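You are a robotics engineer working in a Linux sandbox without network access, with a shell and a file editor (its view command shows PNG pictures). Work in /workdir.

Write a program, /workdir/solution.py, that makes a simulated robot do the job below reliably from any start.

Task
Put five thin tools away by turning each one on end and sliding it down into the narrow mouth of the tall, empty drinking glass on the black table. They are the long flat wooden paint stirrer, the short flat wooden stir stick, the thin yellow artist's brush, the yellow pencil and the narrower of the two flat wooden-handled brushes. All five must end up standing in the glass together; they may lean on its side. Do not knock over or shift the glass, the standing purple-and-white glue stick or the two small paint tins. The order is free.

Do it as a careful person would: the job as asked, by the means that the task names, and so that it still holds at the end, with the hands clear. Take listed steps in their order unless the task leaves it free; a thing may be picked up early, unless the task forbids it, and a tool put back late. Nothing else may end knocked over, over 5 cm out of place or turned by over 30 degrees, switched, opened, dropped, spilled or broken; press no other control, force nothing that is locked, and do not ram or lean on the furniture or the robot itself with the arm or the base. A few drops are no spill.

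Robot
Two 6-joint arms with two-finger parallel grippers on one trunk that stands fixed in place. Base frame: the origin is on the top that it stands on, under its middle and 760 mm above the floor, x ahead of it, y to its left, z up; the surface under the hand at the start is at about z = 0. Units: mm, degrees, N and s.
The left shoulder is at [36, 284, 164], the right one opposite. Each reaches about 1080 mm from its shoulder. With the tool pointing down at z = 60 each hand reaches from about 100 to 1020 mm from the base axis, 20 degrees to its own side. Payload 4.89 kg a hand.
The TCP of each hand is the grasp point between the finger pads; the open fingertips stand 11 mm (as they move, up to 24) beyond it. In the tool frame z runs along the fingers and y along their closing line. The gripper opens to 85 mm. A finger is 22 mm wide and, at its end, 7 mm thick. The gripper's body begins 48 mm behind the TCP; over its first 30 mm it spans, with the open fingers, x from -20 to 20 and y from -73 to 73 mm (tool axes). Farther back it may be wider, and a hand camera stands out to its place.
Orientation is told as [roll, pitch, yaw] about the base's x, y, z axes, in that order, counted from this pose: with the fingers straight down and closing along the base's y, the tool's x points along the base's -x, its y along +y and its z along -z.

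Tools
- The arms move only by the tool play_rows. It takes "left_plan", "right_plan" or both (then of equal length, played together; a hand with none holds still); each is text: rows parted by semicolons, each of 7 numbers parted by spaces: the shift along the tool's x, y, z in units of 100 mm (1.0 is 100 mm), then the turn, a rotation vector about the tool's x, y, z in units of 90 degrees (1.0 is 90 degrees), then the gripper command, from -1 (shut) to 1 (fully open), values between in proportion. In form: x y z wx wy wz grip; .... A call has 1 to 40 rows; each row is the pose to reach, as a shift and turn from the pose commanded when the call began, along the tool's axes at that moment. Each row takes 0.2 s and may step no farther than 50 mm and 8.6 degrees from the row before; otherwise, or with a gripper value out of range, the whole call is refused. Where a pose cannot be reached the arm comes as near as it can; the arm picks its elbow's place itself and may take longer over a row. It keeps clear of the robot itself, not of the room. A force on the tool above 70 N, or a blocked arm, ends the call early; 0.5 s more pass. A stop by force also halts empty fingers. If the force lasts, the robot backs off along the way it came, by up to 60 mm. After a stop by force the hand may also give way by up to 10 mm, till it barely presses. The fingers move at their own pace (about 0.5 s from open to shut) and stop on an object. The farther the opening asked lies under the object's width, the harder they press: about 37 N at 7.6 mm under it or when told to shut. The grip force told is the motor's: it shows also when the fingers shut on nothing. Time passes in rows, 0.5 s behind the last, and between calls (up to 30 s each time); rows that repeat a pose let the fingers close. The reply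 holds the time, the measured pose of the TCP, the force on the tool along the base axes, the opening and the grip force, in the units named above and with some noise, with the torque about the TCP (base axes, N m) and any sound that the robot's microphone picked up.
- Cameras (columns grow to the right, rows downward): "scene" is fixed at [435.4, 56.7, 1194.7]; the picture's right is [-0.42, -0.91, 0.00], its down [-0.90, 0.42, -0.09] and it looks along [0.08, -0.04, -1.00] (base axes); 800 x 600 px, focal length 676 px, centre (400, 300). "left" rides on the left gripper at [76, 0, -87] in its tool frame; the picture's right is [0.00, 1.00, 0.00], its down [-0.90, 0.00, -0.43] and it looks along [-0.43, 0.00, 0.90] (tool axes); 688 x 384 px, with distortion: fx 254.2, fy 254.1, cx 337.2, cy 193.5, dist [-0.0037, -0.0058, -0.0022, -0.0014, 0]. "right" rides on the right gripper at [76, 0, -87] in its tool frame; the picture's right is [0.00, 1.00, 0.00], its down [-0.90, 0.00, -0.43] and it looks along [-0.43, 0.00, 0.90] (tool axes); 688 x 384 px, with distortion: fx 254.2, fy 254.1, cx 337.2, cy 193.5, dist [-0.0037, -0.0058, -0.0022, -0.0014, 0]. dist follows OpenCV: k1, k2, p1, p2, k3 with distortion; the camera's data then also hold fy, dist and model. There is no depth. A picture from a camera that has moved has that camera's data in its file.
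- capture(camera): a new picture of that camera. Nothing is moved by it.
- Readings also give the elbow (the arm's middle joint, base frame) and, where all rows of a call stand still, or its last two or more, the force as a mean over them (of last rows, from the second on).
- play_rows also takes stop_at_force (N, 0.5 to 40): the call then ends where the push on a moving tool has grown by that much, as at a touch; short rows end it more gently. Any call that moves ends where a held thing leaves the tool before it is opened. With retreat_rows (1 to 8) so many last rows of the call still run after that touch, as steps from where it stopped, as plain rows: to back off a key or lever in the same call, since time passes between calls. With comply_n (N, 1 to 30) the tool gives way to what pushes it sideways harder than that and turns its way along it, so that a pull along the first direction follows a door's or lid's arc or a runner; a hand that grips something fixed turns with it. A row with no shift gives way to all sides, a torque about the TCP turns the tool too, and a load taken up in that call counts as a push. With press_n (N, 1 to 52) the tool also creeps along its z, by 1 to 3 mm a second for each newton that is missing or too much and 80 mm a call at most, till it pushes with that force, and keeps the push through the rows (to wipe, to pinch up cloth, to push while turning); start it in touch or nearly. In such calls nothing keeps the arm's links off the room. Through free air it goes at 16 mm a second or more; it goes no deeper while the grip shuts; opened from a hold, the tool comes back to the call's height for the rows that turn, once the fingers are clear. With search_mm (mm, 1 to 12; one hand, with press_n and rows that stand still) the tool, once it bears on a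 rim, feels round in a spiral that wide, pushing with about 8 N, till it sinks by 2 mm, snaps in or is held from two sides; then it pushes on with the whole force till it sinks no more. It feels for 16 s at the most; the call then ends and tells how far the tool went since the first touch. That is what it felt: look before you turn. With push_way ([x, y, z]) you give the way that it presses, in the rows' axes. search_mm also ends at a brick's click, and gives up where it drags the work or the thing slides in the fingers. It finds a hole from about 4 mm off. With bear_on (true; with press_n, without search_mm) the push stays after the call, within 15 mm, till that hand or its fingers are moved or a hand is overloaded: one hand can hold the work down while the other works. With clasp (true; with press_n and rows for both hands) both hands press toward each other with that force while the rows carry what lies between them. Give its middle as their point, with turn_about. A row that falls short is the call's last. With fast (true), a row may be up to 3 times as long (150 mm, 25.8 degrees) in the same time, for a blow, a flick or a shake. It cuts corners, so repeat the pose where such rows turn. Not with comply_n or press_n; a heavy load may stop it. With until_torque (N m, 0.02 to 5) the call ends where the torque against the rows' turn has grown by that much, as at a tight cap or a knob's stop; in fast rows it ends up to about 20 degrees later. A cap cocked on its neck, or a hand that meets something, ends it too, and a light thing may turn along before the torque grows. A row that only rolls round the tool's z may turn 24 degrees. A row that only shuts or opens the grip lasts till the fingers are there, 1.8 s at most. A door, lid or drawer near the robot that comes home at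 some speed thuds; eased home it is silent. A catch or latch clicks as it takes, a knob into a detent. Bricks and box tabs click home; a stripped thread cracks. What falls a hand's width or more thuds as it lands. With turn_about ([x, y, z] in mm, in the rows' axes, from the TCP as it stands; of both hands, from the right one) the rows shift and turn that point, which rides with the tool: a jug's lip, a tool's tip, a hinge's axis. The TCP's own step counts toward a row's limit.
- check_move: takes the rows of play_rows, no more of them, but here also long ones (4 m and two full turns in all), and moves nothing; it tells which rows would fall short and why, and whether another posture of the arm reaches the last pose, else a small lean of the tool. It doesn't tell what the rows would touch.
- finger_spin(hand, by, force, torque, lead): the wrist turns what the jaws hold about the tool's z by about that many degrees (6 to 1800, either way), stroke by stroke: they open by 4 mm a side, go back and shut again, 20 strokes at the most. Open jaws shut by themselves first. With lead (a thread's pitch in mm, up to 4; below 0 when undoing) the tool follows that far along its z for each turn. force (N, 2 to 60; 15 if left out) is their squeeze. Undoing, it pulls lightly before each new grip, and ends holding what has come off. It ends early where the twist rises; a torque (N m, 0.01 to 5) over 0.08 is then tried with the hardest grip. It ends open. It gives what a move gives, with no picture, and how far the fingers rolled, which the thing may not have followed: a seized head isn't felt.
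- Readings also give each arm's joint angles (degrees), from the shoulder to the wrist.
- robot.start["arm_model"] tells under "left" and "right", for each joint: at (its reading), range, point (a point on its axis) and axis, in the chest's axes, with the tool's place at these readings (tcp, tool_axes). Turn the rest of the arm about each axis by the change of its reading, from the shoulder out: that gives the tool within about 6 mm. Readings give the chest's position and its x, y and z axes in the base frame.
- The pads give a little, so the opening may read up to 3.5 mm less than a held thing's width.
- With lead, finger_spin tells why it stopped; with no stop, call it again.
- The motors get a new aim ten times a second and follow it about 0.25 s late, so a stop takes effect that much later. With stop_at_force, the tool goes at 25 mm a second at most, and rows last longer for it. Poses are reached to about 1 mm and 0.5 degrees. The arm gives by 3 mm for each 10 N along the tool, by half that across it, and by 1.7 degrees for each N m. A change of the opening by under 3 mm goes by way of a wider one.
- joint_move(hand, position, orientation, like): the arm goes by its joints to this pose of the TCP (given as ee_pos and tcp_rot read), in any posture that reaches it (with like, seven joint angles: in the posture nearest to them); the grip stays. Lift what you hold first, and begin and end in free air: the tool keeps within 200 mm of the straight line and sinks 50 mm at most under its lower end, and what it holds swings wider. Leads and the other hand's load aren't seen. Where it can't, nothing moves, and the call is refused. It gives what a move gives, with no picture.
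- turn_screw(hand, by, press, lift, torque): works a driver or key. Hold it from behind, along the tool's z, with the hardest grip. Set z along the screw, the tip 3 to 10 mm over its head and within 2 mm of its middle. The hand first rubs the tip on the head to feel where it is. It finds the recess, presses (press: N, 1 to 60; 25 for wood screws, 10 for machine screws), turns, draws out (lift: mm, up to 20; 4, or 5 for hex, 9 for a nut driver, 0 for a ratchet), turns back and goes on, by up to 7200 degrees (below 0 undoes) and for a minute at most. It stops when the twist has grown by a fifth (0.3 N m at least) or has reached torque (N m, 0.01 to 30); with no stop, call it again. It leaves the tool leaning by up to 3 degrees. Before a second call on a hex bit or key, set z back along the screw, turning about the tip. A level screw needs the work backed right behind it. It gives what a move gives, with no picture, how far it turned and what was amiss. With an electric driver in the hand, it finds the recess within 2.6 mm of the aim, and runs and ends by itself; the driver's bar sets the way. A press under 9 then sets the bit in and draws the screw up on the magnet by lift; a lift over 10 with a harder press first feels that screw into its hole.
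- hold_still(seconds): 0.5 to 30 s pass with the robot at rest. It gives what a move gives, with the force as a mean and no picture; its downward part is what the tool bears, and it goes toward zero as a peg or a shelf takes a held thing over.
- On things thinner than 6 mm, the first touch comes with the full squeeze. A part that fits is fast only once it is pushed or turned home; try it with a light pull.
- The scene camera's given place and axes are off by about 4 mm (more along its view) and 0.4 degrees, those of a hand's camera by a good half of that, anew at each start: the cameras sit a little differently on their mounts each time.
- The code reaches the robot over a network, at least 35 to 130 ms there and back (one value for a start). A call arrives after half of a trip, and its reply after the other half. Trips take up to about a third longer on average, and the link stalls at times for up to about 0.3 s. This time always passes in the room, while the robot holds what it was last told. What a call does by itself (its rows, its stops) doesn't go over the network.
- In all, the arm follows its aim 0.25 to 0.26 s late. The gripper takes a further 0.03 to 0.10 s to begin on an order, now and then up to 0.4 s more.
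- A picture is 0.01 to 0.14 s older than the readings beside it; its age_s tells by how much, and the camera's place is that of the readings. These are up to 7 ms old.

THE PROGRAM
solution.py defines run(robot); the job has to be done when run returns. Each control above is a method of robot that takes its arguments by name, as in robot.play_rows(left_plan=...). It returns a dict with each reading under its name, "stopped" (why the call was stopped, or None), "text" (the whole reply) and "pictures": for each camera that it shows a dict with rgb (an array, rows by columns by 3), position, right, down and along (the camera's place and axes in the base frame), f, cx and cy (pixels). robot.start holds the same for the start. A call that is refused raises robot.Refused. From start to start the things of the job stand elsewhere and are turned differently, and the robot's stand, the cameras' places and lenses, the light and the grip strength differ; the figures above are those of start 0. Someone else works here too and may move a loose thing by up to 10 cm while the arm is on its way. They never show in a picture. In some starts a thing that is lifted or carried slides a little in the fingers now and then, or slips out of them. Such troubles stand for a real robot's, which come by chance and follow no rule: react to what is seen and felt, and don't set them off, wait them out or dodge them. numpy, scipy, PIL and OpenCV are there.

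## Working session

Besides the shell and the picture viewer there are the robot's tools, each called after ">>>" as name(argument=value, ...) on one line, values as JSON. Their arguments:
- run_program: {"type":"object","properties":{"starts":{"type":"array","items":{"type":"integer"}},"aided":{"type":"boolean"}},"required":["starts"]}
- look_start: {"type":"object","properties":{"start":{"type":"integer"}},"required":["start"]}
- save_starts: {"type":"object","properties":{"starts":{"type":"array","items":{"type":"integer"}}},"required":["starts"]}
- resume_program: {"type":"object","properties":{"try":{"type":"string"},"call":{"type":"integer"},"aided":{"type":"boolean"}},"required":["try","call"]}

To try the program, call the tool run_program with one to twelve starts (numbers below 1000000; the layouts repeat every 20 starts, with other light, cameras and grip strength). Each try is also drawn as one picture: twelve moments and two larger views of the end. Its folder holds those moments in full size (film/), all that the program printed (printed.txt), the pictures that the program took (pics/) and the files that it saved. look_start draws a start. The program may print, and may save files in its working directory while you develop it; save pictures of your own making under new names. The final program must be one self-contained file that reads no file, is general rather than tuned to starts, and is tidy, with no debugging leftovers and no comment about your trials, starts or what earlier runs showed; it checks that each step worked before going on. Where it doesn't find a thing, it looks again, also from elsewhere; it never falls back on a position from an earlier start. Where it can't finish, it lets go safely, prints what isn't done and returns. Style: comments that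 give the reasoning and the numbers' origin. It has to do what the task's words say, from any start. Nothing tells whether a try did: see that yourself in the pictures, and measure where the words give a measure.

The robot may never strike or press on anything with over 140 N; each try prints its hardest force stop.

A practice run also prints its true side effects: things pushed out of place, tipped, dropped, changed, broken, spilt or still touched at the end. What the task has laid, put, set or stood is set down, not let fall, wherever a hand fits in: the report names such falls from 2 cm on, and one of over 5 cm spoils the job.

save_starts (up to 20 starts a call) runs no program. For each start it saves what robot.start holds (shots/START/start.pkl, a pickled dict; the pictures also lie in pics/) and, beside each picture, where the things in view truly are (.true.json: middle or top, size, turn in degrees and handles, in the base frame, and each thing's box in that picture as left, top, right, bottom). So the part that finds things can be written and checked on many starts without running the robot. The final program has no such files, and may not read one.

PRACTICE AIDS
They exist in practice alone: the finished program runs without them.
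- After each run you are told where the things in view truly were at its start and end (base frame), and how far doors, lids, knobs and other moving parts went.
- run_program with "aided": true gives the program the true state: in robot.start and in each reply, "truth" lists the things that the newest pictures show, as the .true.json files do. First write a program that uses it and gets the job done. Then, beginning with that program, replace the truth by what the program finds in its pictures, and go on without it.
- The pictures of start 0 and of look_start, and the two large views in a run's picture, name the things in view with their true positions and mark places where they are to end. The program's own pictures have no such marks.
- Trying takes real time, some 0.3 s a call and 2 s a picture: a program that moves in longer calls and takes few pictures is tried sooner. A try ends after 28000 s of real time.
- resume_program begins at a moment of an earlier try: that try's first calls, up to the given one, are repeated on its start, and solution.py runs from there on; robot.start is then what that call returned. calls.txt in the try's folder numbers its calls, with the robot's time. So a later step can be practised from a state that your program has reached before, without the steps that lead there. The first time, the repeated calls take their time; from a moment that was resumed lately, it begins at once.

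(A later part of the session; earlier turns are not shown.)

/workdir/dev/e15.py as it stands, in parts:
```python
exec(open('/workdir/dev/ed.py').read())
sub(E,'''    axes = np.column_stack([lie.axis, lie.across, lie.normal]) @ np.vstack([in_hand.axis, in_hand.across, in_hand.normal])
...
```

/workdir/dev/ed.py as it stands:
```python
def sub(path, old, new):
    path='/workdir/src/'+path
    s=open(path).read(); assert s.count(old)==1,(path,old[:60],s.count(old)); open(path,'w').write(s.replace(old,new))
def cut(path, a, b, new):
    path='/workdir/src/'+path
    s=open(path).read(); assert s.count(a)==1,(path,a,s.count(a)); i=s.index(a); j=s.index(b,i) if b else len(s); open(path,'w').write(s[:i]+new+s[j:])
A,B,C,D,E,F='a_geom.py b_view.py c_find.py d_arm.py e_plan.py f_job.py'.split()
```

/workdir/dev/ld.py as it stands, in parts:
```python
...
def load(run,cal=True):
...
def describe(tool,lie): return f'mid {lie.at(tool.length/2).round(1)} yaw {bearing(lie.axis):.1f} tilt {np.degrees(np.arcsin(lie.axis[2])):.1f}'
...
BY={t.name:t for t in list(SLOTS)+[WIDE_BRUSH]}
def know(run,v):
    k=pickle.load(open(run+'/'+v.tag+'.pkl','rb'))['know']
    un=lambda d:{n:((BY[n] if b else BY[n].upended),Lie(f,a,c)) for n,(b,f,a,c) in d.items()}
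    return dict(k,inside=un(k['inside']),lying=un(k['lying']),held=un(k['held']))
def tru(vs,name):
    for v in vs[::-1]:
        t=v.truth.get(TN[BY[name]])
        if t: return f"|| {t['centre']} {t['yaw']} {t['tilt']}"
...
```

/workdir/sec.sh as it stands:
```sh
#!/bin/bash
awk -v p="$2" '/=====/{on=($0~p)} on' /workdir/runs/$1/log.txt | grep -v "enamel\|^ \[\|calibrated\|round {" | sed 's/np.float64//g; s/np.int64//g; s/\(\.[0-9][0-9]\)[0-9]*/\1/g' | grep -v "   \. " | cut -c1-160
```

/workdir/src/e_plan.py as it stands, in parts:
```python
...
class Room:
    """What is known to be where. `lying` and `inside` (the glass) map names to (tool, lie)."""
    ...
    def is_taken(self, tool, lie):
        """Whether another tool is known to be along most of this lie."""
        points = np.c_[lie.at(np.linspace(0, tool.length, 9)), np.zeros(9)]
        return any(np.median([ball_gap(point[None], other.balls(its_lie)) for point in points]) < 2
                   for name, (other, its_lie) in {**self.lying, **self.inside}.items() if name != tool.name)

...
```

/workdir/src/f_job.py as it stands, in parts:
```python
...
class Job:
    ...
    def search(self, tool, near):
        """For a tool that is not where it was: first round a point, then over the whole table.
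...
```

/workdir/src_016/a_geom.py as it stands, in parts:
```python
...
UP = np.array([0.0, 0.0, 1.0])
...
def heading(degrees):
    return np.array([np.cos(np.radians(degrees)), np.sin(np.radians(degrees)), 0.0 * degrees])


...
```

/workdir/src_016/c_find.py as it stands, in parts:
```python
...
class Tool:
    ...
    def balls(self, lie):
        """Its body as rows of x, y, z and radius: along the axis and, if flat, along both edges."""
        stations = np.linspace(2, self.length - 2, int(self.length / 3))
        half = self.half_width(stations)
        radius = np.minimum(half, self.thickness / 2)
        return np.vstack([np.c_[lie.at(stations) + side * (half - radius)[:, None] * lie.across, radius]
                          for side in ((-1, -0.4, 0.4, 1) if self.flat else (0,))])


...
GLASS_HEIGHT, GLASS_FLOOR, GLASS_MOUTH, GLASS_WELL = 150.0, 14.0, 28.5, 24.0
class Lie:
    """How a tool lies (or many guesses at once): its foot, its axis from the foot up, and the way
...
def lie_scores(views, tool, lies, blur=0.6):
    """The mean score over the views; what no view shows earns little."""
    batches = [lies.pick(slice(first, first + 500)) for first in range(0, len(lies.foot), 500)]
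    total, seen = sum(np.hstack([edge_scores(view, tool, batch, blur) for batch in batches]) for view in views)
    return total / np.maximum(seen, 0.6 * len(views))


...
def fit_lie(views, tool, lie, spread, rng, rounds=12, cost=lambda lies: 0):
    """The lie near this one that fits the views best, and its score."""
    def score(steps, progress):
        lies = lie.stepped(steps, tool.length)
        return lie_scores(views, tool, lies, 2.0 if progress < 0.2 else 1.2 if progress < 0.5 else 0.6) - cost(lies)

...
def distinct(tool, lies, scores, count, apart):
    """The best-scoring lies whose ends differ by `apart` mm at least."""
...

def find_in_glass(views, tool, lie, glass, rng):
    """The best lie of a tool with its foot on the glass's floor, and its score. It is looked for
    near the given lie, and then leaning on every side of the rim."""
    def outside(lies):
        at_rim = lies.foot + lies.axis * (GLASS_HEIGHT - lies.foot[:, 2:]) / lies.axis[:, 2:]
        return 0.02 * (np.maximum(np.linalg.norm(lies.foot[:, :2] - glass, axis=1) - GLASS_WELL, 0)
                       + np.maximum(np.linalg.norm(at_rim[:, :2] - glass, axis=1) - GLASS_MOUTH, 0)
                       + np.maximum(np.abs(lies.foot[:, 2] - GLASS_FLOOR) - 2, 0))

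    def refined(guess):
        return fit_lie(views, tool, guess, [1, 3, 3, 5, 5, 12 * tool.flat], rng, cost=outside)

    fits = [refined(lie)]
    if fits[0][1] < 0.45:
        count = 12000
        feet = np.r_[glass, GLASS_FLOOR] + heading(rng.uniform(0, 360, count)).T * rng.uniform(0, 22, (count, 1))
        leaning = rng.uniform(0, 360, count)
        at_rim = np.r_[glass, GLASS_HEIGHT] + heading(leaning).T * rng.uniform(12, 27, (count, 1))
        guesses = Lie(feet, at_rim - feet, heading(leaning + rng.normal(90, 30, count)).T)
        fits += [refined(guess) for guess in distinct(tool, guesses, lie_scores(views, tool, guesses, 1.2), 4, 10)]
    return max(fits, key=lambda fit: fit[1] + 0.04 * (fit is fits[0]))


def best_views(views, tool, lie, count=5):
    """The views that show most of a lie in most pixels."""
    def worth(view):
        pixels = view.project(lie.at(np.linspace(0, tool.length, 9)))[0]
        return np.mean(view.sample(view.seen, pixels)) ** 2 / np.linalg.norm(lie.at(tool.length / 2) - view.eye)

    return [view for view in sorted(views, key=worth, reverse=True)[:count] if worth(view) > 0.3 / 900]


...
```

```bash
cd /workdir; f(){ sed 's/_faulty[0-9]*<//g; s/np.float64//g' runs/$1/log.txt | grep -v "   \. \|calibrated\|round {\|^ \[" | sed 's/\(\.[0-9][0-9]\)[0-9]*/\1/g' | cut -c1-170 | uniq; }; f 018_start112 | awk '/INJECT paint/{on=1} on' | head -70; grep -h -A3 "INJECT pencil" runs/01[3-8]*/log.txt | grep "INJECT\|TRUE pencil" | cut -c1-100 | paste - - | head -40
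```

```text
 893.4 INJECT paint stirrer hover 0.65
 895.0       TRUE wooden paint paddle [669.0, 198.0, 2.0] -158.0 180 [0.0, 4.0]
 896.8 SETBACK it slipped out of the fingers
 914.0 spot paint stirrer 0.66 False mid [669.2 197.7   2.7] yaw 22.1 tilt 0.3  || true [669.0, 198.0, 2.0] -158.0 180
 914.0 ===== paint stirrer
 927.0 close paint stirrer 0.66 roll 1 mid [668.6 197.8   3.3] yaw 21.8 tilt -0.1  || true [669.0, 198.0, 2.0] -158.0 180
 927.0 grasp True True (False, 69, np.int64(238), 3.5, 6, False) 1.5 roll 0 cover 10.5 drop 0.0 ((66.62), (20.29))
 932.6 last look 0.69 0.68 [ 0.47 -0.06 -0.    0.4   0.11 -0.  ]
 932.6 final lie mid [668.6 197.7   2. ] yaw 21.8 tilt 0.0  || true [669.0, 198.0, 2.0] -158.0 180
 941.0 down [ 0.42 -0.14 -1.55] [-0.4 -0.1  0.9]
 942.4 shut 25.9 26.0 [ 0.6 -0.2  2.8]
 943.3       TRUE wooden paint paddle [667.0, 198.0, 26.0] -158.0 180 [24.0, 28.0]
 943.3 way out [0. 0. 0.]
 944.6       TRUE wooden paint paddle [667.0, 198.0, 52.0] -158.0 180 [50.0, 54.0]
 944.6 way in 0.0 ab [[-12.   0.]
 950.5       TRUE wooden paint paddle [656.0, 83.0, 106.0] 175.0 56 [1.0, 210.0]
 950.5       TRUE yellow artist brush [585.0, 92.0, 102.0] -76.0 79 [13.0, 191.0]
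 950.5       TRUE narrow chip brush [578.0, 113.0, 111.0] -4.0 89 [14.0, 208.0]
 950.5       TRUE wooden stir stick [594.0, 104.0, 88.0] 0.0 99 [14.0, 163.0]
 950.5 SETBACK it slipped out of the fingers
 955.4       TRUE wooden paint paddle [665.0, 81.0, 99.0] 174.0 53 [-2.0, 200.0]
 968.7 spot paint stirrer 0.53 False mid [663.8  80.7 101.8] yaw -5.2 tilt -50.7  || true [665.0, 81.0, 99.0] 174.0 53
 968.7 ===== paint stirrer
 983.0 close paint stirrer 0.65 roll 8 mid [664.   80.8  99.9] yaw -6.2 tilt -50.9  || true [665.0, 81.0, 99.0] 174.0 53
 983.0 grasp True False (False, 55, (250.0), 10, 6, False) 10 roll 0 cover 7.1 drop 0.0 ((5.81), (9.05))
 985.0       TRUE wooden paint paddle [667.0, 81.0, 98.0] 174.0 52 [-2.0, 197.0]
 985.0       TRUE narrow chip brush [582.0, 105.0, 111.0] -57.0 85 [13.0, 209.0]
 985.0       TRUE wooden stir stick [598.0, 99.0, 89.0] 37.0 95 [13.0, 164.0]
 990.5 last look 0.64 0.41 [ 2.35  0.25 -2.65  2.48  0.67 -2.59]
 990.5 final lie mid [664.   81.1  99.9] yaw 173.8 tilt 50.9  || true [667.0, 81.0, 98.0] 174.0 52
 996.9       TRUE narrow chip brush [577.0, 106.0, 111.0] -85.0 90 [13.0, 209.0]
 996.9 down [ 0.34 -0.37  0.9 ] [-0.5  0.9  1. ]
 998.5       TRUE wooden paint paddle [670.0, 49.0, 2.0] 178.0 0 [0.0, 4.0]
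 998.5       TRUE yellow artist brush [591.0, 102.0, 99.0] -111.0 76 [13.0, 186.0]
 998.5       TRUE narrow chip brush [580.0, 109.0, 111.0] 165.0 90 [14.0, 208.0]
 998.5       TRUE wooden stir stick [614.0, 107.0, 89.0] -172.0 84 [14.0, 164.0]
 998.5 shut 0.4 26.0 [-0.7  0.4  0.2]
1001.2 SETBACK the fingers did not close on it
1002.5 ===== paint stirrer
1011.0 close paint stirrer 0.19 roll 2 mid [667.6  76.2  90.4] yaw -11.8 tilt -46.6  || true [670.0, 49.0, 2.0] 178.0 0
1029.8 spot paint stirrer 0.65 False mid [670.3  49.4   2.3] yaw 177.6 tilt -0.8  || true [670.0, 49.0, 2.0] 178.0 0
1043.7 close paint stirrer 0.65 roll -5 mid [669.4  49.2   2.4] yaw 177.4 tilt -0.9  || true [670.0, 49.0, 2.0] 178.0 0
1043.7 grasp False False (False, 69, (158.0), 3.5, 6, False) 1.5 roll 0 cover 10.5 drop 1.5 ((60.92), (17.17))
1056.0 last look 0.72 0.71 [-2.77  0.06  0.   -2.75  0.49 -0.  ]
1056.0 final lie mid [669.6  49.3   2. ] yaw -2.5 tilt 0.0  || true [670.0, 49.0, 2.0] 178.0 0
1060.5 down [ 0.16  0.34 -1.55] [0.3 0.8 0.6]
1061.9 shut 26.1 26.0 [ 0.2 -0.5  3.6]
1062.8       TRUE wooden paint paddle [670.0, 49.0, 26.0] 178.0 0 [24.0, 28.0]
1062.8 way out [0. 0. 0.]
1064.0       TRUE wooden paint paddle [670.0, 49.0, 51.0] 178.0 0 [49.0, 53.0]
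1064.0 lay down mid [760.  96.   2.] yaw 57.4 tilt 0.0  || true [670.0, 49.0, 51.0] 178.0 0
1070.0       TRUE wooden paint paddle [760.0, 98.0, 48.0] -122.0 0 [46.0, 50.0]
1071.9       TRUE wooden paint paddle [761.0, 96.0, 14.0] -122.0 0 [12.0, 16.0]
1074.5       TRUE wooden paint paddle [760.0, 96.0, 2.0] -122.0 0 [0.0, 4.0]
1074.5 laid True [-0.62 -0.17 -0.05] [ 0.7  0.6 -0.9]
1084.5 close paint stirrer 0.73 roll 2 mid [760.1  96.8   3. ] yaw -122.2 tilt -0.0  || true [760.0, 96.0, 2.0] -122.0 0
1084.5 grasp True False (False, 69, (238.0), 3.5, 6, False) 1.5 roll 0 cover 10.5 drop 0.0 ((122.51), (20.29))
1089.7 last look 0.25 0.24 [-1.33  0.71  0.    0.61 -0.53 -0.  ]
1089.7 final lie mid [760.2  96.7   2. ] yaw 57.7 tilt 0.0  || true [760.0, 96.0, 2.0] -122.0 0
1094.3 down [-0.36  0.49 -1.75] [-0.7 -0.6  1.3]
1095.7 shut 25.8 26.0 [0.3 1.  3.6]
1096.7       TRUE wooden paint paddle [760.0, 95.0, 26.0] -122.0 0 [24.0, 28.0]
1096.7 way out [0. 0. 0.]
1097.9       TRUE wooden paint paddle [760.0, 96.0, 51.0] -122.0 0 [49.0, 53.0]
1097.9 way in 0.0 ab [[-12.   0.]
1106.0       TRUE wooden paint paddle [289.0, 200.0, 3.0] -125.0 179 [0.0, 6.0]
1106.0       TRUE yellow artist brush [604.0, 100.0, 100.0] -92.0 90 [13.0, 186.0]
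1106.0       TRUE narrow chip brush [600.0, 108.0, 109.0] -21.0 75 [13.0, 204.0]
1106.0       TRUE wooden stir stick [606.0, 96.0, 88.0] -162.0 82 [13.0, 162.0]
1106.0 SETBACK it slipped out of the fingers
 637.4 INJECT pencil entry 0.7468893398153309	 639.3       TRUE pencil [715.0, 236.0, 4.0] 37.0 54 [-2.0, 9.0]
 513.9 INJECT pencil hover 0.44335103007524285	 515.7       TRUE pencil [673.0, 198.0, 4.0] -22.0 18 [-1.0, 9.0]
 509.8 INJECT pencil hover 0.9909273673513834	 511.5       TRUE pencil [620.0, 187.0, 99.0] 179.0 82 [14.0, 185.0]
 591.6 INJECT pencil hover 0.6431857190171297	 593.4       TRUE pencil [852.0, 198.0, 4.0] 37.0 18 [-1.0, 9.0]
 529.4 INJECT pencil hover 0.6977355833634246	 531.1       TRUE pencil [758.0, 180.0, 4.0] -163.0 54 [-2.0, 9.0]
 754.3 INJECT pencil hover 0.8339660119802466	 756.1       TRUE pencil [616.0, 199.0, 97.0] 40.0 72 [14.0, 180.0]
 753.6 INJECT pencil hover 0.6431857190171297	 755.4       TRUE pencil [864.0, 105.0, 4.0] 8.0 0 [0.0, 8.0]
 703.9 INJECT pencil hover 0.6977355833634246	 668.8 INJECT pencil hover 0.8339660119802466
 670.8       TRUE pencil [625.0, 204.0, 99.0] -9.0 79 [14.0, 184.0]	1416.2 INJECT pencil hover 0.5533161643088657
1418.0       TRUE pencil [937.0, 298.0, -743.0] -106.0 37 [-757.0, -728.0]	 611.8 INJECT pencil hover 0.8818493920773005
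 613.5       TRUE pencil [624.0, 84.0, 98.0] -165.0 77 [14.0, 183.0]	 577.5 INJECT pencil hover 0.5551357480902323
 579.1       TRUE pencil [778.0, 165.0, 4.0] -145.0 54 [-2.0, 9.0]	 685.1 INJECT pencil hover 0.7940861135210756
 686.8       TRUE pencil [674.0, 463.0, -689.0] 176.0 21 [-719.0, -660.0]	1395.2 INJECT pencil hover 0.7231884186004023
1397.0       TRUE pencil [932.0, 655.0, -756.0] -126.0 54 [-762.0, -751.0]	 761.3 INJECT pencil hover 0.9006140888497408
 763.0       TRUE pencil [594.0, 162.0, 5.0] -163.0 162 [-1.0, 11.0]	 725.5 INJECT pencil hover 0.5533161643088657
 727.2       TRUE pencil [873.0, 397.0, -754.0] -124.0 71 [-761.0, -748.0]	1488.3 INJECT pencil hover 0.5816541182598459
1490.1       TRUE pencil [755.0, 154.0, 4.0] -17.0 18 [-1.0, 9.0]	
```

```bash
cd /workdir; sed 's/_faulty[0-9]*<//g; s/np.float64//g' runs/018_start112/log.txt | awk '($1+0>940 && $1+0<956) || ($1+0>1094 && $1+0<1130)' | cut -c1-220; sed 's/_faulty[0-9]*<//g; s/np.float64//g' runs/018_start112/log.txt | awk '($1+0>1130)' | grep -v "   \. " | cut -c1-160; grep -n "1097\|1106\|944\|950" runs/018_start112/calls.txt | cut -c1-300 | head
```

```text
 941.0    . 371 l feel<close_on<take<_put6<attempt 14 [772.4, 239.1, 25.3] [0.2, 21.0, 21.5] 38.6 [-0.4, -0.1, 0.9] stopped in row 14 (left hand): the force on the tool changed by as much as was asked; the commanded pose
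 941.0 down [ 0.42 -0.14 -1.55] [-0.4 -0.1  0.9]
 942.4    . 372 l grip<close_on<take<_put6<attempt 3 [772.8, 239.1, 26.3] [0.0, 20.9, 21.5] 25.9 [0.6, -0.2, 2.8] 
 942.4 shut 25.9 26.0 [ 0.6 -0.2  2.8]
 943.3    . 373 l line<take<_put6<attempt 2 [770.7, 239.8, 50.3] [0.2, 21.0, 21.6] 25.9 [-0.5, -0.7, -0.1] 
 943.3       TRUE wooden paint paddle [667.0, 198.0, 26.0] -158.0 180 [24.0, 28.0]
 943.3 way out [0. 0. 0.]
 944.6    . 374 l line<take<_put6<attempt 3 [771.4, 239.5, 75.9] [0.2, 20.9, 21.5] 25.9 [1.0, 0.7, 0.1] 
 944.6       TRUE wooden paint paddle [667.0, 198.0, 52.0] -158.0 180 [50.0, 54.0]
 944.6 way in 0.0 ab [[-12.   0.]
 950.5    . 376 l swing<travel<hover<stand_in_glass<_put6<attempt 32 [583.6, 135.2, 563.1] [-8.4, -65.8, -20.2] 0.0 [1.1, -0.4, 0.4] stopped in row 25 (left hand): the held thing left the tool; the commanded pose is now 
 950.5       TRUE wooden paint paddle [656.0, 83.0, 106.0] 175.0 56 [1.0, 210.0]
 950.5       TRUE yellow artist brush [585.0, 92.0, 102.0] -76.0 79 [13.0, 191.0]
 950.5       TRUE narrow chip brush [578.0, 113.0, 111.0] -4.0 89 [14.0, 208.0]
 950.5       TRUE wooden stir stick [594.0, 104.0, 88.0] 0.0 99 [14.0, 163.0]
 950.5 SETBACK it slipped out of the fingers
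 955.4    . 377 l swing<travel<look_at<look_round<search<find_lost<recover<attempt<<genexpr> 18 [493.3, 134.2, 268.2] [-0.2, -11.9, 0.1] 85.2 [1.2, -0.3, 1.2] 
 955.4       TRUE wooden paint paddle [665.0, 81.0, 99.0] 174.0 53 [-2.0, 200.0]
1094.3    . 441 l feel<close_on<take<_put6<attempt 13 [819.0, 190.8, 25.1] [-0.1, 21.1, 58.1] 38.2 [-0.7, -0.6, 1.3] stopped in row 13 (left hand): the force on the tool changed by as much as was asked; the commanded pos
1094.3 down [-0.36  0.49 -1.75] [-0.7 -0.6  1.3]
1095.7    . 442 l grip<close_on<take<_put6<attempt 3 [819.3, 191.2, 26.3] [-0.1, 21.1, 58.1] 25.8 [0.3, 1.0, 3.6] 
1095.7 shut 25.8 26.0 [0.3 1.  3.6]
1096.7    . 443 l line<take<_put6<attempt 2 [819.0, 190.0, 49.7] [-0.1, 21.1, 58.1] 25.8 [-0.1, -0.6, 0.6] 
1096.7       TRUE wooden paint paddle [760.0, 95.0, 26.0] -122.0 0 [24.0, 28.0]
1096.7 way out [0. 0. 0.]
1097.9    . 444 l line<take<_put6<attempt 3 [819.1, 191.2, 74.7] [-0.1, 21.1, 58.1] 25.8 [-0.1, 0.2, -0.2] 
1097.9       TRUE wooden paint paddle [760.0, 96.0, 51.0] -122.0 0 [49.0, 53.0]
1097.9 way in 0.0 ab [[-12.   0.]
1106.0    . 446 l swing<travel<hover<stand_in_glass<_put6<attempt 33 [549.5, 129.9, 468.7] [0.5, -70.8, -30.7] 0.0 [0.1, 0.1, -0.8] stopped in row 33 (left hand): the held thing left the tool; the commanded pose is now t
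1106.0       TRUE wooden paint paddle [289.0, 200.0, 3.0] -125.0 179 [0.0, 6.0]
1106.0       TRUE yellow artist brush [604.0, 100.0, 100.0] -92.0 90 [13.0, 186.0]
1106.0       TRUE narrow chip brush [600.0, 108.0, 109.0] -21.0 75 [13.0, 204.0]
1106.0       TRUE wooden stir stick [606.0, 96.0, 88.0] -162.0 82 [13.0, 162.0]
1106.0 SETBACK it slipped out of the fingers
1111.1    . 447 l swing<travel<look_at<look_round<search<find_lost<recover<attempt<<genexpr> 19 [479.1, 129.9, 233.9] [-0.1, -11.9, -0.1] 85.3 [0.5, 0.3, -0.4] 
1114.5    . 449 l swing<travel<look_at<look_round<search<find_lost<recover<attempt<<genexpr> 13 [580.0, 2.2, 294.9] [25.8, 13.3, 6.6] 85.3 [0.2, 1.4, 1.1] 
1118.5    . 451 l swing<travel<look_at<look_round<search<find_lost<recover<attempt<<genexpr> 16 [582.3, 241.6, 258.5] [-25.9, 13.7, -6.7] 85.3 [0.1, -0.1, 0.6] 
1123.4    . 453 l swing<travel<look_at<look_round<search<find_lost<recover<attempt<<genexpr> 21 [546.6, 152.4, 323.9] [0.0, 5.2, -79.8] 85.3 [-1.8, -0.5, 0.7] 
1123.4 spot paint stirrer 0.73 False mid [288.6 200.9   5.1] yaw -125.8 tilt 0.8  || true [289.0, 200.0, 3.0] -125.0 179
1123.4 ===== paint stirrer
1129.6    . 455 l swing<travel<look_at<look_round<close_views<examine<take<_put6<attempt 15 [326.3, 135.0, 137.1] [-27.4, 10.6, -131.2] 85.3 [-0.1, 0.6, -0.7] 
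1133.4 close paint stirrer 0.71 roll 1 mid [287.8 201.7   3.4] yaw -126.2 tilt 0.5  || true [289.0, 200.0, 3.0] -125.0 179
1133.4 grasp True True (False, 69, np.int64(238), 3.5, 6, False) 1.5 roll 0 cover 10.5 drop 0.0 ((215.45916144581818), (20.299527512711485))
1139.6 last look 0.7 0.63 [-0.99 -1.13  0.   -0.75 -1.3  -0.  ]
1139.6 final lie mid [287.7 201.5   2. ] yaw -126.2 tilt 0.0  || true [289.0, 200.0, 3.0] -125.0 179
1144.0 down [-0.09  0.67 -0.25] [-1.   0.5  0.4]
1145.3 shut 26.1 26.0 [ 0.2 -0.3  0.4]
1146.3       TRUE wooden paint paddle [287.0, 202.0, 27.0] -126.0 180 [24.0, 29.0]
1146.3 way out [0. 0. 0.]
1147.5       TRUE wooden paint paddle [287.0, 202.0, 53.0] -126.0 180 [50.0, 55.0]
1147.5 way in 0.0 ab [[-12.   0.]
1155.9       TRUE wooden paint paddle [579.0, 117.0, 358.0] 150.0 86 [233.0, 483.0]
1162.8 glass check 0.44 [2.29 0.24] [(229.0)]
1168.5 in hand 0.38 [0.41, 0.36] [ 0.38 -0.01 -7.88  0.46 -0.06 -1.31] mid [579.7 116.8 359.2] yaw 153.1 tilt 86.2  || true [579.0, 117.0, 358.0] 150.0 86
1168.5 way in 0.0 ab [[-12.   0.]
1170.5       TRUE wooden paint paddle [574.0, 117.0, 344.0] 141.0 87 [219.0, 469.0]
1178.9       TRUE wooden paint paddle [579.0, 113.0, 148.0] 141.0 87 [23.0, 273.0]
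1178.9       TRUE yellow artist brush [606.0, 100.0, 100.0] -89.0 93 [13.0, 187.0]
1178.9       TRUE narrow chip brush [603.0, 108.0, 110.0] -12.0 81 [13.0, 208.0]
1181.4       TRUE wooden paint paddle [580.0, 113.0, 139.0] 142.0 87 [14.0, 264.0]
1181.4 inserted [-0.54 -1.85  1.32] [0.8 0.1 1.2] mid [581.2 112.4 140.2] yaw 145.4 tilt 87.8  || true [580.0, 113.0, 139.0] 142.0 87
1182.8       TRUE wooden paint paddle [577.0, 117.0, 139.0] 137.0 85 [14.0, 264.0]
1193.5 glass after [596.9  106.32] 0.412642240524292
1193.5 newcomer paint stirrer 0.46 False mid [576.4 116.8 140.6] yaw 138.6 tilt 85.3  || true [577.0, 117.0, 139.0] 137.0 85
1193.5 standing stir stick 0.38 0.12 True mid [582.2 119.2  90. ] yaw 167.8 tilt 85.3  || true [606.0, 96.0, 88.0] -162.0 82
1193.5 standing narrow brush 0.31 0.12 False mid [604.4 108.3 112. ] yaw -10.3 tilt 83.0  || true [603.0, 108.0, 110.0] -12.0 81
1193.5 standing artist's brush 0.23 0.1 False mid [605.6 100.3  98.5] yaw -89.1 tilt 72.2  || true [606.0, 100.0, 100.0] -89.0 93
1193.5 ===== pencil
1193.5 ===== pencil
1193.5 ===== pencil
1193.5 ===== pencil
1209.1 real 2347.0999813079834 cpu 162.82250518
374:374 944.6 s play_rows
375:375 944.6 s capture
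376:376 950.5 s play_rows
444:444 1097.9 s play_rows
445:445 1097.9 s capture
446:446 1106.0 s play_rows
```

```bash
cd /workdir; cat > dev/slips.py <<'EOF'
import glob,re
# natural losses: 'slipped' setbacks with no INJECT just before; with the grasp that held it
tot={}
for f in sorted(glob.glob('/workdir/runs/0[01]*/log.txt')):
    name=None; g=None; inj=False; d=None
    for l in open(f):
        if '=====' in l: name=l.split('===== ')[1].strip()
        if ' grasp ' in l and 'cover' in l:
            m=re.search(r'\) ([\d.]+) roll (-?\d+) cover ([\d.]+)',l)
            g=(l.split()[2],)+(m.groups() if m else ()); inj=False
        if 'way out' in l and g and len(g)>1:
            k=(name,g[0],'shallow' if float(g[1])<4.5 else 'deep'); tot.setdefault(k,[0,0])[0]+=1
        if 'INJECT' in l: inj=True
        if 'SETBACK it slipped' in l and not inj:
            print(f.split('/')[-2],l.split()[0],name,g)
            if g and len(g)>1: tot.setdefault((name,g[0],'shallow' if float(g[1])<4.5 else 'deep'),[0,0])[1]+=1
for k in sorted(tot): print(k,tot[k])
EOF
python3 dev/slips.py
```

```text
012_start13 406.4 pencil ('True', '3.4', '0', '14.5')
014_start1 460.0 stir stick ('False', '0.5', '0', '4.5')
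014_start19 191.3 stir stick ('True', '0.5', '0', '3.6')
015_start108 745.8 pencil ('True', '3.4', '0', '14.5')
015_start119 265.9 stir stick ('False', '0.5', '0', '3.0')
018_start107 356.0 narrow brush ('False', '3.5', '0', '22.7')
018_start112 950.5 paint stirrer ('True', '1.5', '0', '10.5')
018_start112 1106.0 paint stirrer ('True', '1.5', '0', '10.5')
("artist's brush", 'False', 'deep') [3, 0]
("artist's brush", 'False', 'shallow') [1, 0]
("artist's brush", 'True', 'deep') [7, 0]
("artist's brush", 'True', 'shallow') [29, 0]
('narrow brush', 'False', 'deep') [1, 0]
('narrow brush', 'False', 'shallow') [36, 1]
('narrow brush', 'True', 'shallow') [39, 0]
('paint stirrer', 'False', 'deep') [2, 0]
('paint stirrer', 'False', 'shallow') [1, 0]
('paint stirrer', 'True', 'deep') [24, 0]
('paint stirrer', 'True', 'shallow') [11, 2]
('pencil', 'False', 'shallow') [4, 0]
('pencil', 'True', 'shallow') [34, 2]
('stir stick', 'False', 'deep') [2, 0]
('stir stick', 'False', 'shallow') [20, 2]
('stir stick', 'True', 'deep') [36, 0]
('stir stick', 'True', 'shallow') [0, 1]
```

```bash
cd /workdir; cat > dev/slides.py <<'EOF'
import glob,re,numpy as np
for f in sorted(glob.glob('/workdir/runs/01[0-9]*/log.txt')):
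    name=None; out=[]
    for l in open(f):
        if '=====' in l: name=l.split('===== ')[1].strip()
        if ' in hand ' in l:
            m=re.search(r'\] \[([^\]]*)\] mid',l)
            if m:
                v=np.array(m.group(1).split(),float)
                if abs(v[0])>3.5 or abs(v[2]-v[5])>14: out.append(f"{name[:6]}:{v[0]:.0f},{v[2]:.0f},{v[5]:.0f}")
        if 'INJECT' in l: inj=True
        if ' grasp ' in l: inj=False
        if 'SETBACK it slipped' in l and not inj: out.append('LOST '+name[:6])
    print(f.split('/')[-2],out)
EOF
python3 dev/slides.py; sed 's/_faulty[0-9]*<//g; s/np.float64//g' runs/018_start107/log.txt | awk '($1+0>335 && $1+0<357)' | cut -c1-200;  sed 's/_faulty[0-9]*<//g; s/np.float64//g' runs/018_start107/log.txt | awk '($1+0>356 && $1+0<1250)' | grep -v "   \. \|round {\|calibrated\|^ \[" | grep "narrow\|SETB" | sed 's/\(\.[0-9][0-9]\)[0-9]*/\1/g'| cut -c1-150 | awk '!/spot/ || $5>0.24' | head -50
```

```text
010_start13 []
011_start13 []
011_start33 []
012_start11 []
012_start12 []
012_start13 ['LOST pencil', 'paint :-3,-17,2']
012_start14 ['artist:-6,6,-2']
012_start15 []
012_start7 []
013_start0 []
013_start14 []
013_start18 []
013_start19 []
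013_start2 []
013_start7 []
014_start1 ['LOST stir s']
014_start18 []
014_start19 ['LOST stir s']
014_start2 ['narrow:-7,-4,7']
014_start7 []
015_start101 []
015_start103 []
015_start104 []
015_start108 ['LOST pencil', 'paint :-0,-18,-3']
015_start116 []
015_start119 ['LOST stir s']
017_start111 []
017_start112 []
017_start113 []
017_start115 []
017_start117 []
017_start118 []
018_start107 ['LOST narrow', 'paint :-1,-23,1']
018_start111 []
018_start112 ['LOST paint ', 'LOST paint ']
018_start114 []
 338.8    . 132 l grip<take<_put6<attempt 3 [396.6, -217.3, 169.5] [13.6, 5.9, -4.3] 20.8 [0.1, -0.1, 0.3] 
 341.2    . 133 l swing<travel<take<_put6<attempt 8 [350.8, -185.5, 103.6] [0.0, -11.9, -5.6] 20.8 [-0.2, 1.1, 0.4] 
 342.2    . 134 l line<take<_put6<attempt 2 [358.3, -185.6, 86.1] [0.1, -11.8, -5.6] 20.8 [0.6, -0.1, -0.7] 
 342.2 last look 0.36 0.33 [0.07 0.39 0.16 0.04 1.13 0.38]
 342.2 final lie mid [ 381.4 -187.8   48.6] yaw -6.0 tilt 26.1  || true [382.0, -188.0, 46.0] -6.0 26
 343.6    . 136 l line<close_on<take<_put6<attempt 2 [362.3, -186.0, 78.0] [-0.2, -12.3, -6.1] 20.8 [-0.3, 0.0, -0.6] 
 344.6    . 137 l line<settle<close_on<take<_put6<attempt 2 [363.6, -186.1, 76.8] [-0.2, -12.3, -6.0] 20.8 [-0.6, 0.3, -0.1] 
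 345.6    . 138 l line<settle<close_on<take<_put6<attempt 2 [362.9, -185.2, 76.8] [0.2, -12.2, -6.1] 20.8 [-0.4, 0.8, -0.4] 
 346.6    . 139 l line<settle<close_on<take<_put6<attempt 2 [363.1, -186.2, 77.0] [0.2, -12.2, -6.2] 20.8 [-0.7, -0.2, 0.2] 
 349.6    . 140 l feel<close_on<take<_put6<attempt 12 [368.2, -185.2, 68.5] [0.2, -12.2, -6.2] 20.8 [0.1, -0.3, 0.2] 
 349.6 down [0.61 1.21 1.35] [ 0.1 -0.3  0.2]
 351.1    . 141 l grip<close_on<take<_put6<attempt 3 [368.2, -185.2, 68.7] [0.2, -12.2, -5.6] 18.3 [0.2, 1.1, -0.2] 
 351.1       TRUE narrow chip brush [382.0, -186.0, 46.0] -7.0 27 [-2.0, 94.0]
 351.1 shut 18.3 16.35447584221768 [ 0.2  1.1 -0.2]
 352.1    . 142 l line<take<_put6<attempt 2 [358.6, -183.9, 90.4] [0.2, -12.2, -5.7] 18.3 [-0.1, -0.2, -1.2] 
 352.1       TRUE narrow chip brush [372.0, -185.0, 68.0] -7.0 27 [20.0, 116.0]
 352.1 way out [-50.   86.6   0. ]
 354.0    . 143 l line<take<_put6<attempt 6 [307.5, -97.6, 114.9] [0.0, -12.0, -5.7] 18.3 [0.4, 0.5, 0.5] 
 354.0       TRUE narrow chip brush [321.0, -99.0, 92.0] -7.0 27 [45.0, 140.0]
 354.0 lay down mid [328. -12.   3.] yaw 74.3 tilt 0.0  || true [321.0, -99.0, 92.0] -7.0 27
 356.0    . 145 l swing<travel<lay_down<_put6<attempt 21 [307.8, -97.3, 114.8] [0.0, -12.0, -5.8] 0.1 [-0.1, -0.3, 0.4] stopped in row 3 (left hand): the held thing left the tool; the commanded pose i
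 356.0       TRUE narrow chip brush [354.0, -148.0, 5.0] -24.0 180 [0.0, 10.0]
 356.0 SETBACK it slipped out of the fingers
 372.4 spot narrow brush 0.31 False mid [ 355.4 -148.4    4.8] yaw -24.2 tilt -0.1  || true [354.0, -148.0, 5.0] -24.0 180
 372.4 spot narrow brush 0.31 False mid [ 355.4 -148.4    4.8] yaw -24.2 tilt -0.1  || true [354.0, -148.0, 5.0] -24.0 180
 372.4 spot narrow brush 0.31 False mid [ 355.4 -148.5    4.7] yaw -24.2 tilt -0.1  || true [354.0, -148.0, 5.0] -24.0 180
 372.4 spot narrow brush 0.31 False mid [ 355.3 -148.4    4.7] yaw -24.2 tilt -0.0  || true [354.0, -148.0, 5.0] -24.0 180
 458.8 spot narrow brush 0.31 False mid [ 354.2 -148.2    5.6] yaw -24.3 tilt -0.8  || true [354.0, -148.0, 5.0] -24.0 180
 458.8 spot narrow brush 0.31 False mid [ 354.4 -148.4    6.1] yaw -24.4 tilt -0.8  || true [354.0, -148.0, 5.0] -24.0 180
 491.2 newcomer narrow brush 0.26 False mid [631.4 180.2 110.6] yaw -60.0 tilt 87.2  || true [354.0, -148.0, 5.0] -24.0 180
 491.2 ===== narrow brush
 600.4 spot narrow brush 0.3 False mid [ 354.5 -148.3    5.7] yaw -24.3 tilt -1.2  || true [354.0, -148.0, 5.0] -24.0 180
 600.4 spot narrow brush 0.3 False mid [ 354.5 -148.3    5.6] yaw -24.3 tilt -1.1  || true [354.0, -148.0, 5.0] -24.0 180
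 633.8 newcomer narrow brush 0.26 True mid [631.4 179.9 111.2] yaw -71.8 tilt 86.5  || true [354.0, -148.0, 5.0] -24.0 180
 633.8 SETBACK it is not on the table
 638.0 ===== narrow brush
 746.9 spot narrow brush 0.3 False mid [ 355.1 -148.3    3.9] yaw -24.3 tilt -1.2  || true [354.0, -148.0, 5.0] -24.0 180
 746.9 spot narrow brush 0.3 False mid [ 354.9 -148.2    4.3] yaw -24.2 tilt -0.9  || true [354.0, -148.0, 5.0] -24.0 180
 746.9 spot narrow brush 0.3 False mid [ 354.7 -148.1    3.4] yaw -24.4 tilt -0.6  || true [354.0, -148.0, 5.0] -24.0 180
 782.6 newcomer narrow brush 0.26 False mid [631.6 180.8 111.6] yaw -66.3 tilt 87.1  || true [354.0, -148.0, 5.0] -24.0 180
 782.6 SETBACK it is not on the table
 786.8 ===== narrow brush
 893.7 spot narrow brush 0.3 False mid [ 354.3 -148.2    4.5] yaw -24.4 tilt -1.3  || true [354.0, -148.0, 5.0] -24.0 180
 893.7 spot narrow brush 0.3 False mid [ 354.5 -148.3    4.8] yaw -24.5 tilt -1.1  || true [354.0, -148.0, 5.0] -24.0 180
 893.7 spot narrow brush 0.26 False mid [ 352.6 -146.3   11.5] yaw -22.7 tilt 8.2  || true [354.0, -148.0, 5.0] -24.0 180
 924.6 newcomer narrow brush 0.27 False mid [630.7 180.1 110. ] yaw -82.2 tilt 86.9  || true [354.0, -148.0, 5.0] -24.0 180
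 924.6 SETBACK it is not on the table
 928.8 ===== narrow brush
1034.1 spot narrow brush 0.3 False mid [ 354.4 -148.3    4.8] yaw -24.1 tilt -1.0  || true [354.0, -148.0, 5.0] -24.0 180
1034.1 spot narrow brush 0.3 False mid [ 354.4 -148.3    4.7] yaw -24.2 tilt -1.0  || true [354.0, -148.0, 5.0] -24.0 180
1034.1 spot narrow brush 0.3 False mid [ 354.5 -148.3    4.9] yaw -24.1 tilt -1.2  || true [354.0, -148.0, 5.0] -24.0 180
1034.1 spot narrow brush 0.3 False mid [ 354.4 -148.3    4.7] yaw -24.2 tilt -0.8  || true [354.0, -148.0, 5.0] -24.0 180
1067.3 newcomer narrow brush 0.26 False mid [631.1 180.2 111. ] yaw -75.4 tilt 86.7  || true [354.0, -148.0, 5.0] -24.0 180
1067.3 SETBACK it is not on the table
1071.5 ===== narrow brush
1178.1 spot narrow brush 0.3 False mid [ 355.1 -148.1    3.1] yaw -24.2 tilt -2.5  || true [354.0, -148.0, 5.0] -24.0 180
1178.1 spot narrow brush 0.3 False mid [ 354.5 -147.8    3.8] yaw -24.2 tilt -1.5  || true [354.0, -148.0, 5.0] -24.0 180
1210.4 newcomer narrow brush 0.23 False mid [634.4 179.1 109.1] yaw -48.7 tilt 85.8  || true [354.0, -148.0, 5.0] -24.0 180
1210.4 SETBACK it is not on the table
```

```bash
cd /workdir; cat > /tmp/e4.py <<'EOF'
exec(open('/workdir/dev/ed.py').read())
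sub(C,"for side in ((-1, -0.4, 0.4, 1) if self.flat else (0,))])","for side in ((-1, -0.5, 0, 0.5, 1) if self.flat else (0,))])")
sub(C,"along the axis and, if flat, along both edges.","along the axis and, if flat, out to both edges.")
cut(C,"def find_in_glass(","def best_views(",'''def find_in_glass(views, tool, lie, glass, rng):
    """The best lie of a tool that stands in the glass, and its score. It is looked for near the
    given lie, and then leaning on every side of the rim."""
    def unlikely(lies):
        """Nothing passes through the glass; but a foot may be wedged some way above its floor."""
        at_rim = lies.foot + lies.axis * (GLASS_HEIGHT - lies.foot[:, 2:]) / lies.axis[:, 2:]
        raised = lies.foot[:, 2] - GLASS_FLOOR
        return 0.002 * np.maximum(raised - 2, 0) + 0.02 * (
            np.maximum(np.linalg.norm(lies.foot[:, :2] - glass, axis=1) - GLASS_WELL, 0)
            + np.maximum(np.linalg.norm(at_rim[:, :2] - glass, axis=1) - GLASS_MOUTH, 0) + np.maximum(-2 - raised, 0))

    def refined(guess, along):
        return fit_lie(views, tool, guess, [along, 3, 3, 5, 5, 12 * tool.flat], rng, cost=unlikely)

    fits = [refined(lie, 1)]
    if fits[0][1] < 0.45:
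        count = 12000
        feet = np.r_[glass, GLASS_FLOOR] + heading(rng.uniform(0, 360, count)).T * rng.uniform(0, 22, (count, 1)) \\
            + UP * rng.uniform(-20, 20, (count, 1)).clip(0)
        leaning = rng.uniform(0, 360, count)
        at_rim = np.r_[glass, GLASS_HEIGHT] + heading(leaning).T * rng.uniform(12, 27, (count, 1))
        guesses = Lie(feet, at_rim - feet, heading(leaning + rng.normal(90, 30, count)).T)
        scores = lie_scores(views, tool, guesses, 1.2) - unlikely(guesses)
        fits += [refined(guess, 3) for guess in distinct(tool, guesses, scores, 4, 10)]
    return max(fits, key=lambda fit: fit[1] + 0.04 * (fit is fits[0]))


''')
EOF
python3 /tmp/e4.py; cat > /tmp/t2.py <<'EOF'
exec(open('/workdir/dev/ld.py').read())
old={}; exec(''.join(open(f).read() for f in sorted(glob.glob('/workdir/src_016/[a-f]_*.py'))),old)
rng=np.random.default_rng(0)
for run,name,n in [('018_start114','narrow brush',4),('018_start107','narrow brush',3),('017_start112','pencil',2),('017_start118','pencil',2)]:
    run='/workdir/runs/'+run; V=load(run); G=[v for v in V if 'look_into_glass' in v.tag or 'watch' in v.tag]
    G=[G[i:i+3] for i in range(0,len(G),3)]; k=0
    for views in G:
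        kn=know(run,views[0])
        if name in kn['inside'] or name in kn['lying'] or len(views)<3: continue
        room=Room(); room.glass=kn['glass']; room.inside=kn['inside']
        up=Lie(np.r_[room.glass,GLASS_FLOOR],UP); out=[]
        for fn in (old['find_in_glass'],find_in_glass):
            (seen,s),t=max(((fn(views,t,up,room.glass,rng),t) for t in (BY[name],BY[name].upended)),key=lambda f:f[0][1])
            out.append(f"{s:.2f} {room.is_taken(t,seen)} {describe(t,seen)}")
        print(run[-12:],views[0].tag[:4],list(kn['inside']),out,tru(views,name)); k+=1
        if k>=n: break
EOF
python3 /tmp/t2.py
```

```text
cal None [array([ 0.08, -1.58,  1.3 ,  0.72,  0.05, -0.16]), array([ 0.19, -0.05,  2.78, -0.79,  1.34, -0.42])] 3.6879730224609375
018_start114 264_ ['stir stick'] ['0.31 False mid [566.7 113.8 108.1] yaw -28.6 tilt 72.3', '0.40 False mid [569.1 112.5 122.2] yaw -28.3 tilt 72.4'] || [569.0, 113.0, 122.0] -30.0 72
018_start114 307_ ['stir stick'] ['0.30 False mid [568.7 112.4 107.5] yaw -31.4 tilt 70.8', '0.41 False mid [569.2 112.5 122.1] yaw -28.7 tilt 72.3'] || [569.0, 113.0, 122.0] -30.0 72
018_start114 351_ ['stir stick'] ['0.31 False mid [565.5 114.2 108.6] yaw -26.2 tilt 72.9', '0.41 False mid [569.  112.5 122.3] yaw -27.7 tilt 72.5'] || [569.0, 113.0, 122.0] -30.0 72
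018_start114 395_ ['stir stick'] ['0.31 False mid [569.2 110.2 108.2] yaw -26.1 tilt 71.9', '0.40 False mid [569.  112.4 122. ] yaw -28.0 tilt 72.3'] || [569.0, 113.0, 122.0] -30.0 72
cal None [array([-0.76,  0.19, -0.84,  0.81,  0.79,  0.77]), array([ 1.76, -1.87,  1.38,  0.4 ,  0.12,  0.13])] 3.3723461627960205
018_start107 184_ ['stir stick'] ['0.26 True mid [632.6 179.3 111.1] yaw -66.2 tilt 85.6', '0.26 True mid [631.7 180.4 110.4] yaw -61.2 tilt 87.1'] || [354.0, -148.0, 5.0] -24.0 180
018_start107 227_ ['stir stick'] ['0.27 True mid [631.5 180.2 110.8] yaw -71.6 tilt 86.6', '0.26 True mid [631.9 179.8 112.2] yaw -62.6 tilt 86.4'] || [354.0, -148.0, 5.0] -24.0 180
018_start107 271_ ['stir stick'] ['0.26 False mid [630.9 180.4 111.5] yaw -76.3 tilt 86.6', '0.26 True mid [631.5 180.3 110.8] yaw -69.1 tilt 86.8'] || [354.0, -148.0, 5.0] -24.0 180
017_start112 529_ ['stir stick', 'narrow brush', "artist's brush"] ['0.19 False mid [589.6  86.6  97.7] yaw -95.5 tilt 83.3', '0.19 False mid [589.4  86.6  97.7] yaw -96.8 tilt 83.3'] || [935.0, 290.0, -756.0] -106.0 36
017_start112 570_ ['stir stick', 'narrow brush', "artist's brush"] ['0.19 True mid [591.   89.6  97.9] yaw -80.1 tilt 85.3', '0.20 True mid [591.   89.1  98.1] yaw -53.0 tilt 82.3'] || [935.0, 290.0, -756.0] -106.0 36
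cal None [array([ 0.39, -0.34, -2.8 ,  0.53,  0.28,  0.58]), array([-1.52, -0.5 ,  3.11,  0.84,  0.06, -0.04])] 3.882002592086792
017_start118 327_ ['stir stick', 'narrow brush', "artist's brush"] ['0.18 False mid [606.2 162.   98.2] yaw -24.1 tilt 79.9', '0.18 False mid [606.4 162.5  98.6] yaw -24.3 tilt 79.6'] || [610.0, 478.0, -756.0] 174.0 18
017_start118 370_ ['stir stick', 'narrow brush', "artist's brush"] ['0.17 True mid [598.5 160.5  98.1] yaw -57.3 tilt 83.2', '0.17 True mid [596.6 160.6  99. ] yaw -80.2 tilt 85.0'] || [610.0, 478.0, -756.0] 174.0 18
```

```bash
cd /workdir; cat > /tmp/t3.py <<'EOF'
import glob,re,numpy as np,collections
C=collections.Counter()
for f in sorted(glob.glob('/workdir/runs/01[3-9]*/log.txt')):
    for l in open(f):
        m=re.search(r" spot (.*) (0\.\d+) (True|False) mid \[([^\]]*)\].*true \[([^\]]*)\]",l)
        if m and 0.2<float(m[2])<0.36 and m[3]=='False':
            a=np.array(m[4].split(),float); b=np.array(m[5].split(','),float)
            ok=np.linalg.norm(a-b)<12
            if ok or float(m[2])>0.235: C[(ok,f.split('/')[-2],m[1],tuple((a/30).round().astype(int)*30))]=max(C[(ok,f.split('/')[-2],m[1],tuple((a/30).round().astype(int)*30))],float(m[2]))
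for k in sorted(C): print(k[:3],[int(x) for x in k[3]],C[k])
EOF
python3 /tmp/t3.py; sed 's/_faulty[0-9]*<//g; s/np.float64//g' runs/018_start107/log.txt | awk '($1+0>1250)' | grep -v "   \. \|round {\|calibrated\|^ \[" | grep "=====\|narrow" | sed 's/\(\.[0-9][0-9]\)[0-9]*/\1/g'| cut -c1-150 | awk '!/spot/ || $5>0.24' | head -20
```

```text
(np.False_, '013_start2', 'paint stirrer') [510, 90, 90] 0.25
(np.False_, '013_start2', 'paint stirrer') [540, 30, 0] 0.26
(np.False_, '013_start2', 'paint stirrer') [540, 30, 30] 0.26
(np.False_, '013_start2', 'paint stirrer') [540, 90, 90] 0.24
(np.False_, '013_start7', 'paint stirrer') [600, 240, 0] 0.25
(np.False_, '013_start7', 'paint stirrer') [600, 240, 60] 0.26
(np.False_, '013_start7', 'paint stirrer') [630, 240, 0] 0.27
(np.False_, '013_start7', 'paint stirrer') [630, 240, 30] 0.24
(np.False_, '013_start7', 'paint stirrer') [660, 270, 60] 0.27
(np.False_, '013_start7', 'pencil') [570, -60, 90] 0.29
(np.False_, '013_start7', 'pencil') [570, -30, 60] 0.24
(np.False_, '013_start7', 'stir stick') [570, 210, 0] 0.3
(np.False_, '013_start7', 'stir stick') [660, 240, 0] 0.35
(np.False_, '013_start7', 'stir stick') [660, 270, 30] 0.32
(np.False_, '014_start2', 'paint stirrer') [510, 150, 150] 0.31
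(np.False_, '017_start111', 'narrow brush') [840, 60, 90] 0.26
(np.False_, '017_start111', 'narrow brush') [840, 90, 60] 0.27
(np.False_, '017_start112', 'pencil') [570, -120, 120] 0.27
(np.False_, '017_start118', 'pencil') [570, -150, 30] 0.28
(np.False_, '017_start118', 'pencil') [570, -150, 120] 0.27
(np.False_, '017_start118', 'pencil') [570, -120, 60] 0.24
(np.False_, '017_start118', 'pencil') [570, -120, 90] 0.28
(np.False_, '017_start118', 'pencil') [570, -120, 120] 0.29
(np.False_, '017_start118', 'pencil') [570, -90, 60] 0.27
(np.False_, '017_start118', 'pencil') [570, -90, 90] 0.24
(np.False_, '017_start118', 'pencil') [570, -90, 120] 0.24
(np.False_, '017_start118', 'pencil') [570, -60, 120] 0.27
(np.False_, '018_start111', 'narrow brush') [840, 90, 60] 0.28
(np.False_, '018_start112', 'pencil') [570, -150, 90] 0.25
(np.False_, '018_start112', 'pencil') [570, -120, 90] 0.26
(np.False_, '018_start112', 'pencil') [570, -120, 120] 0.3
(np.False_, '018_start114', 'narrow brush') [540, 120, 30] 0.24
(np.False_, '018_start114', 'narrow brush') [540, 120, 90] 0.25
(np.True_, '013_start7', 'paint stirrer') [600, 240, 0] 0.25
(np.True_, '013_start7', 'paint stirrer') [630, 210, 0] 0.24
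(np.True_, '013_start7', 'paint stirrer') [630, 240, 0] 0.26
(np.True_, '013_start7', 'paint stirrer') [630, 240, 30] 0.26
(np.True_, '013_start7', 'pencil') [630, 180, 90] 0.28
(np.True_, '013_start7', 'pencil') [630, 210, 90] 0.28
(np.True_, '014_start2', 'paint stirrer') [510, 120, 120] 0.28
(np.True_, '014_start2', 'paint stirrer') [510, 120, 150] 0.28
(np.True_, '014_start2', 'paint stirrer') [510, 150, 150] 0.32
(np.True_, '018_start107', 'narrow brush') [330, 0, 0] 0.33
(np.True_, '018_start107', 'narrow brush') [360, -150, 0] 0.31
(np.True_, '018_start107', 'narrow brush') [630, 180, 90] 0.26
1276.2 ===== artist's brush
1346.5 ===== pencil
1496.6 spot narrow brush 0.37 False mid [ 354.5 -148.3    5.6] yaw -24.2 tilt -1.0  || true [354.0, -148.0, 5.0] -24.0 180
1526.6 ===== pencil
1526.6 ===== pencil
1526.6 ===== pencil
1526.6 ===== pencil
1526.6 ===== pencil
1526.6 ===== paint stirrer
1613.0 ===== narrow brush
1633.5 close narrow brush 0.36 roll -4 mid [ 355.9 -148.5    4.4] yaw -24.5 tilt -0.9  || true [354.0, -148.0, 5.0] -24.0 180
1649.8       TRUE narrow chip brush [365.0, -153.0, 5.0] -24.0 180 [0.0, 10.0]
1650.8       TRUE narrow chip brush [366.0, -155.0, 26.0] -24.0 177 [18.0, 35.0]
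1652.4       TRUE narrow chip brush [337.0, -99.0, 54.0] -24.0 177 [45.0, 62.0]
1658.3       TRUE narrow chip brush [323.0, 9.0, 48.0] -104.0 178 [40.0, 57.0]
1660.3       TRUE narrow chip brush [326.0, 11.0, 16.0] -104.0 177 [7.0, 25.0]
1662.7       TRUE narrow chip brush [324.0, 13.0, 8.0] -104.0 178 [0.0, 16.0]
1665.1       TRUE narrow chip brush [324.0, 13.0, 5.0] -104.0 180 [1.0, 10.0]
1673.5 close narrow brush 0.34 roll 17 mid [323.1  11.3   5.6] yaw -104.3 tilt -2.0  || true [324.0, 13.0, 5.0] -104.0 180
1691.8 spot narrow brush 0.33 False mid [323.9  12.1   4.9] yaw -103.7 tilt -2.5  || true [324.0, 13.0, 5.0] -104.0 180
```

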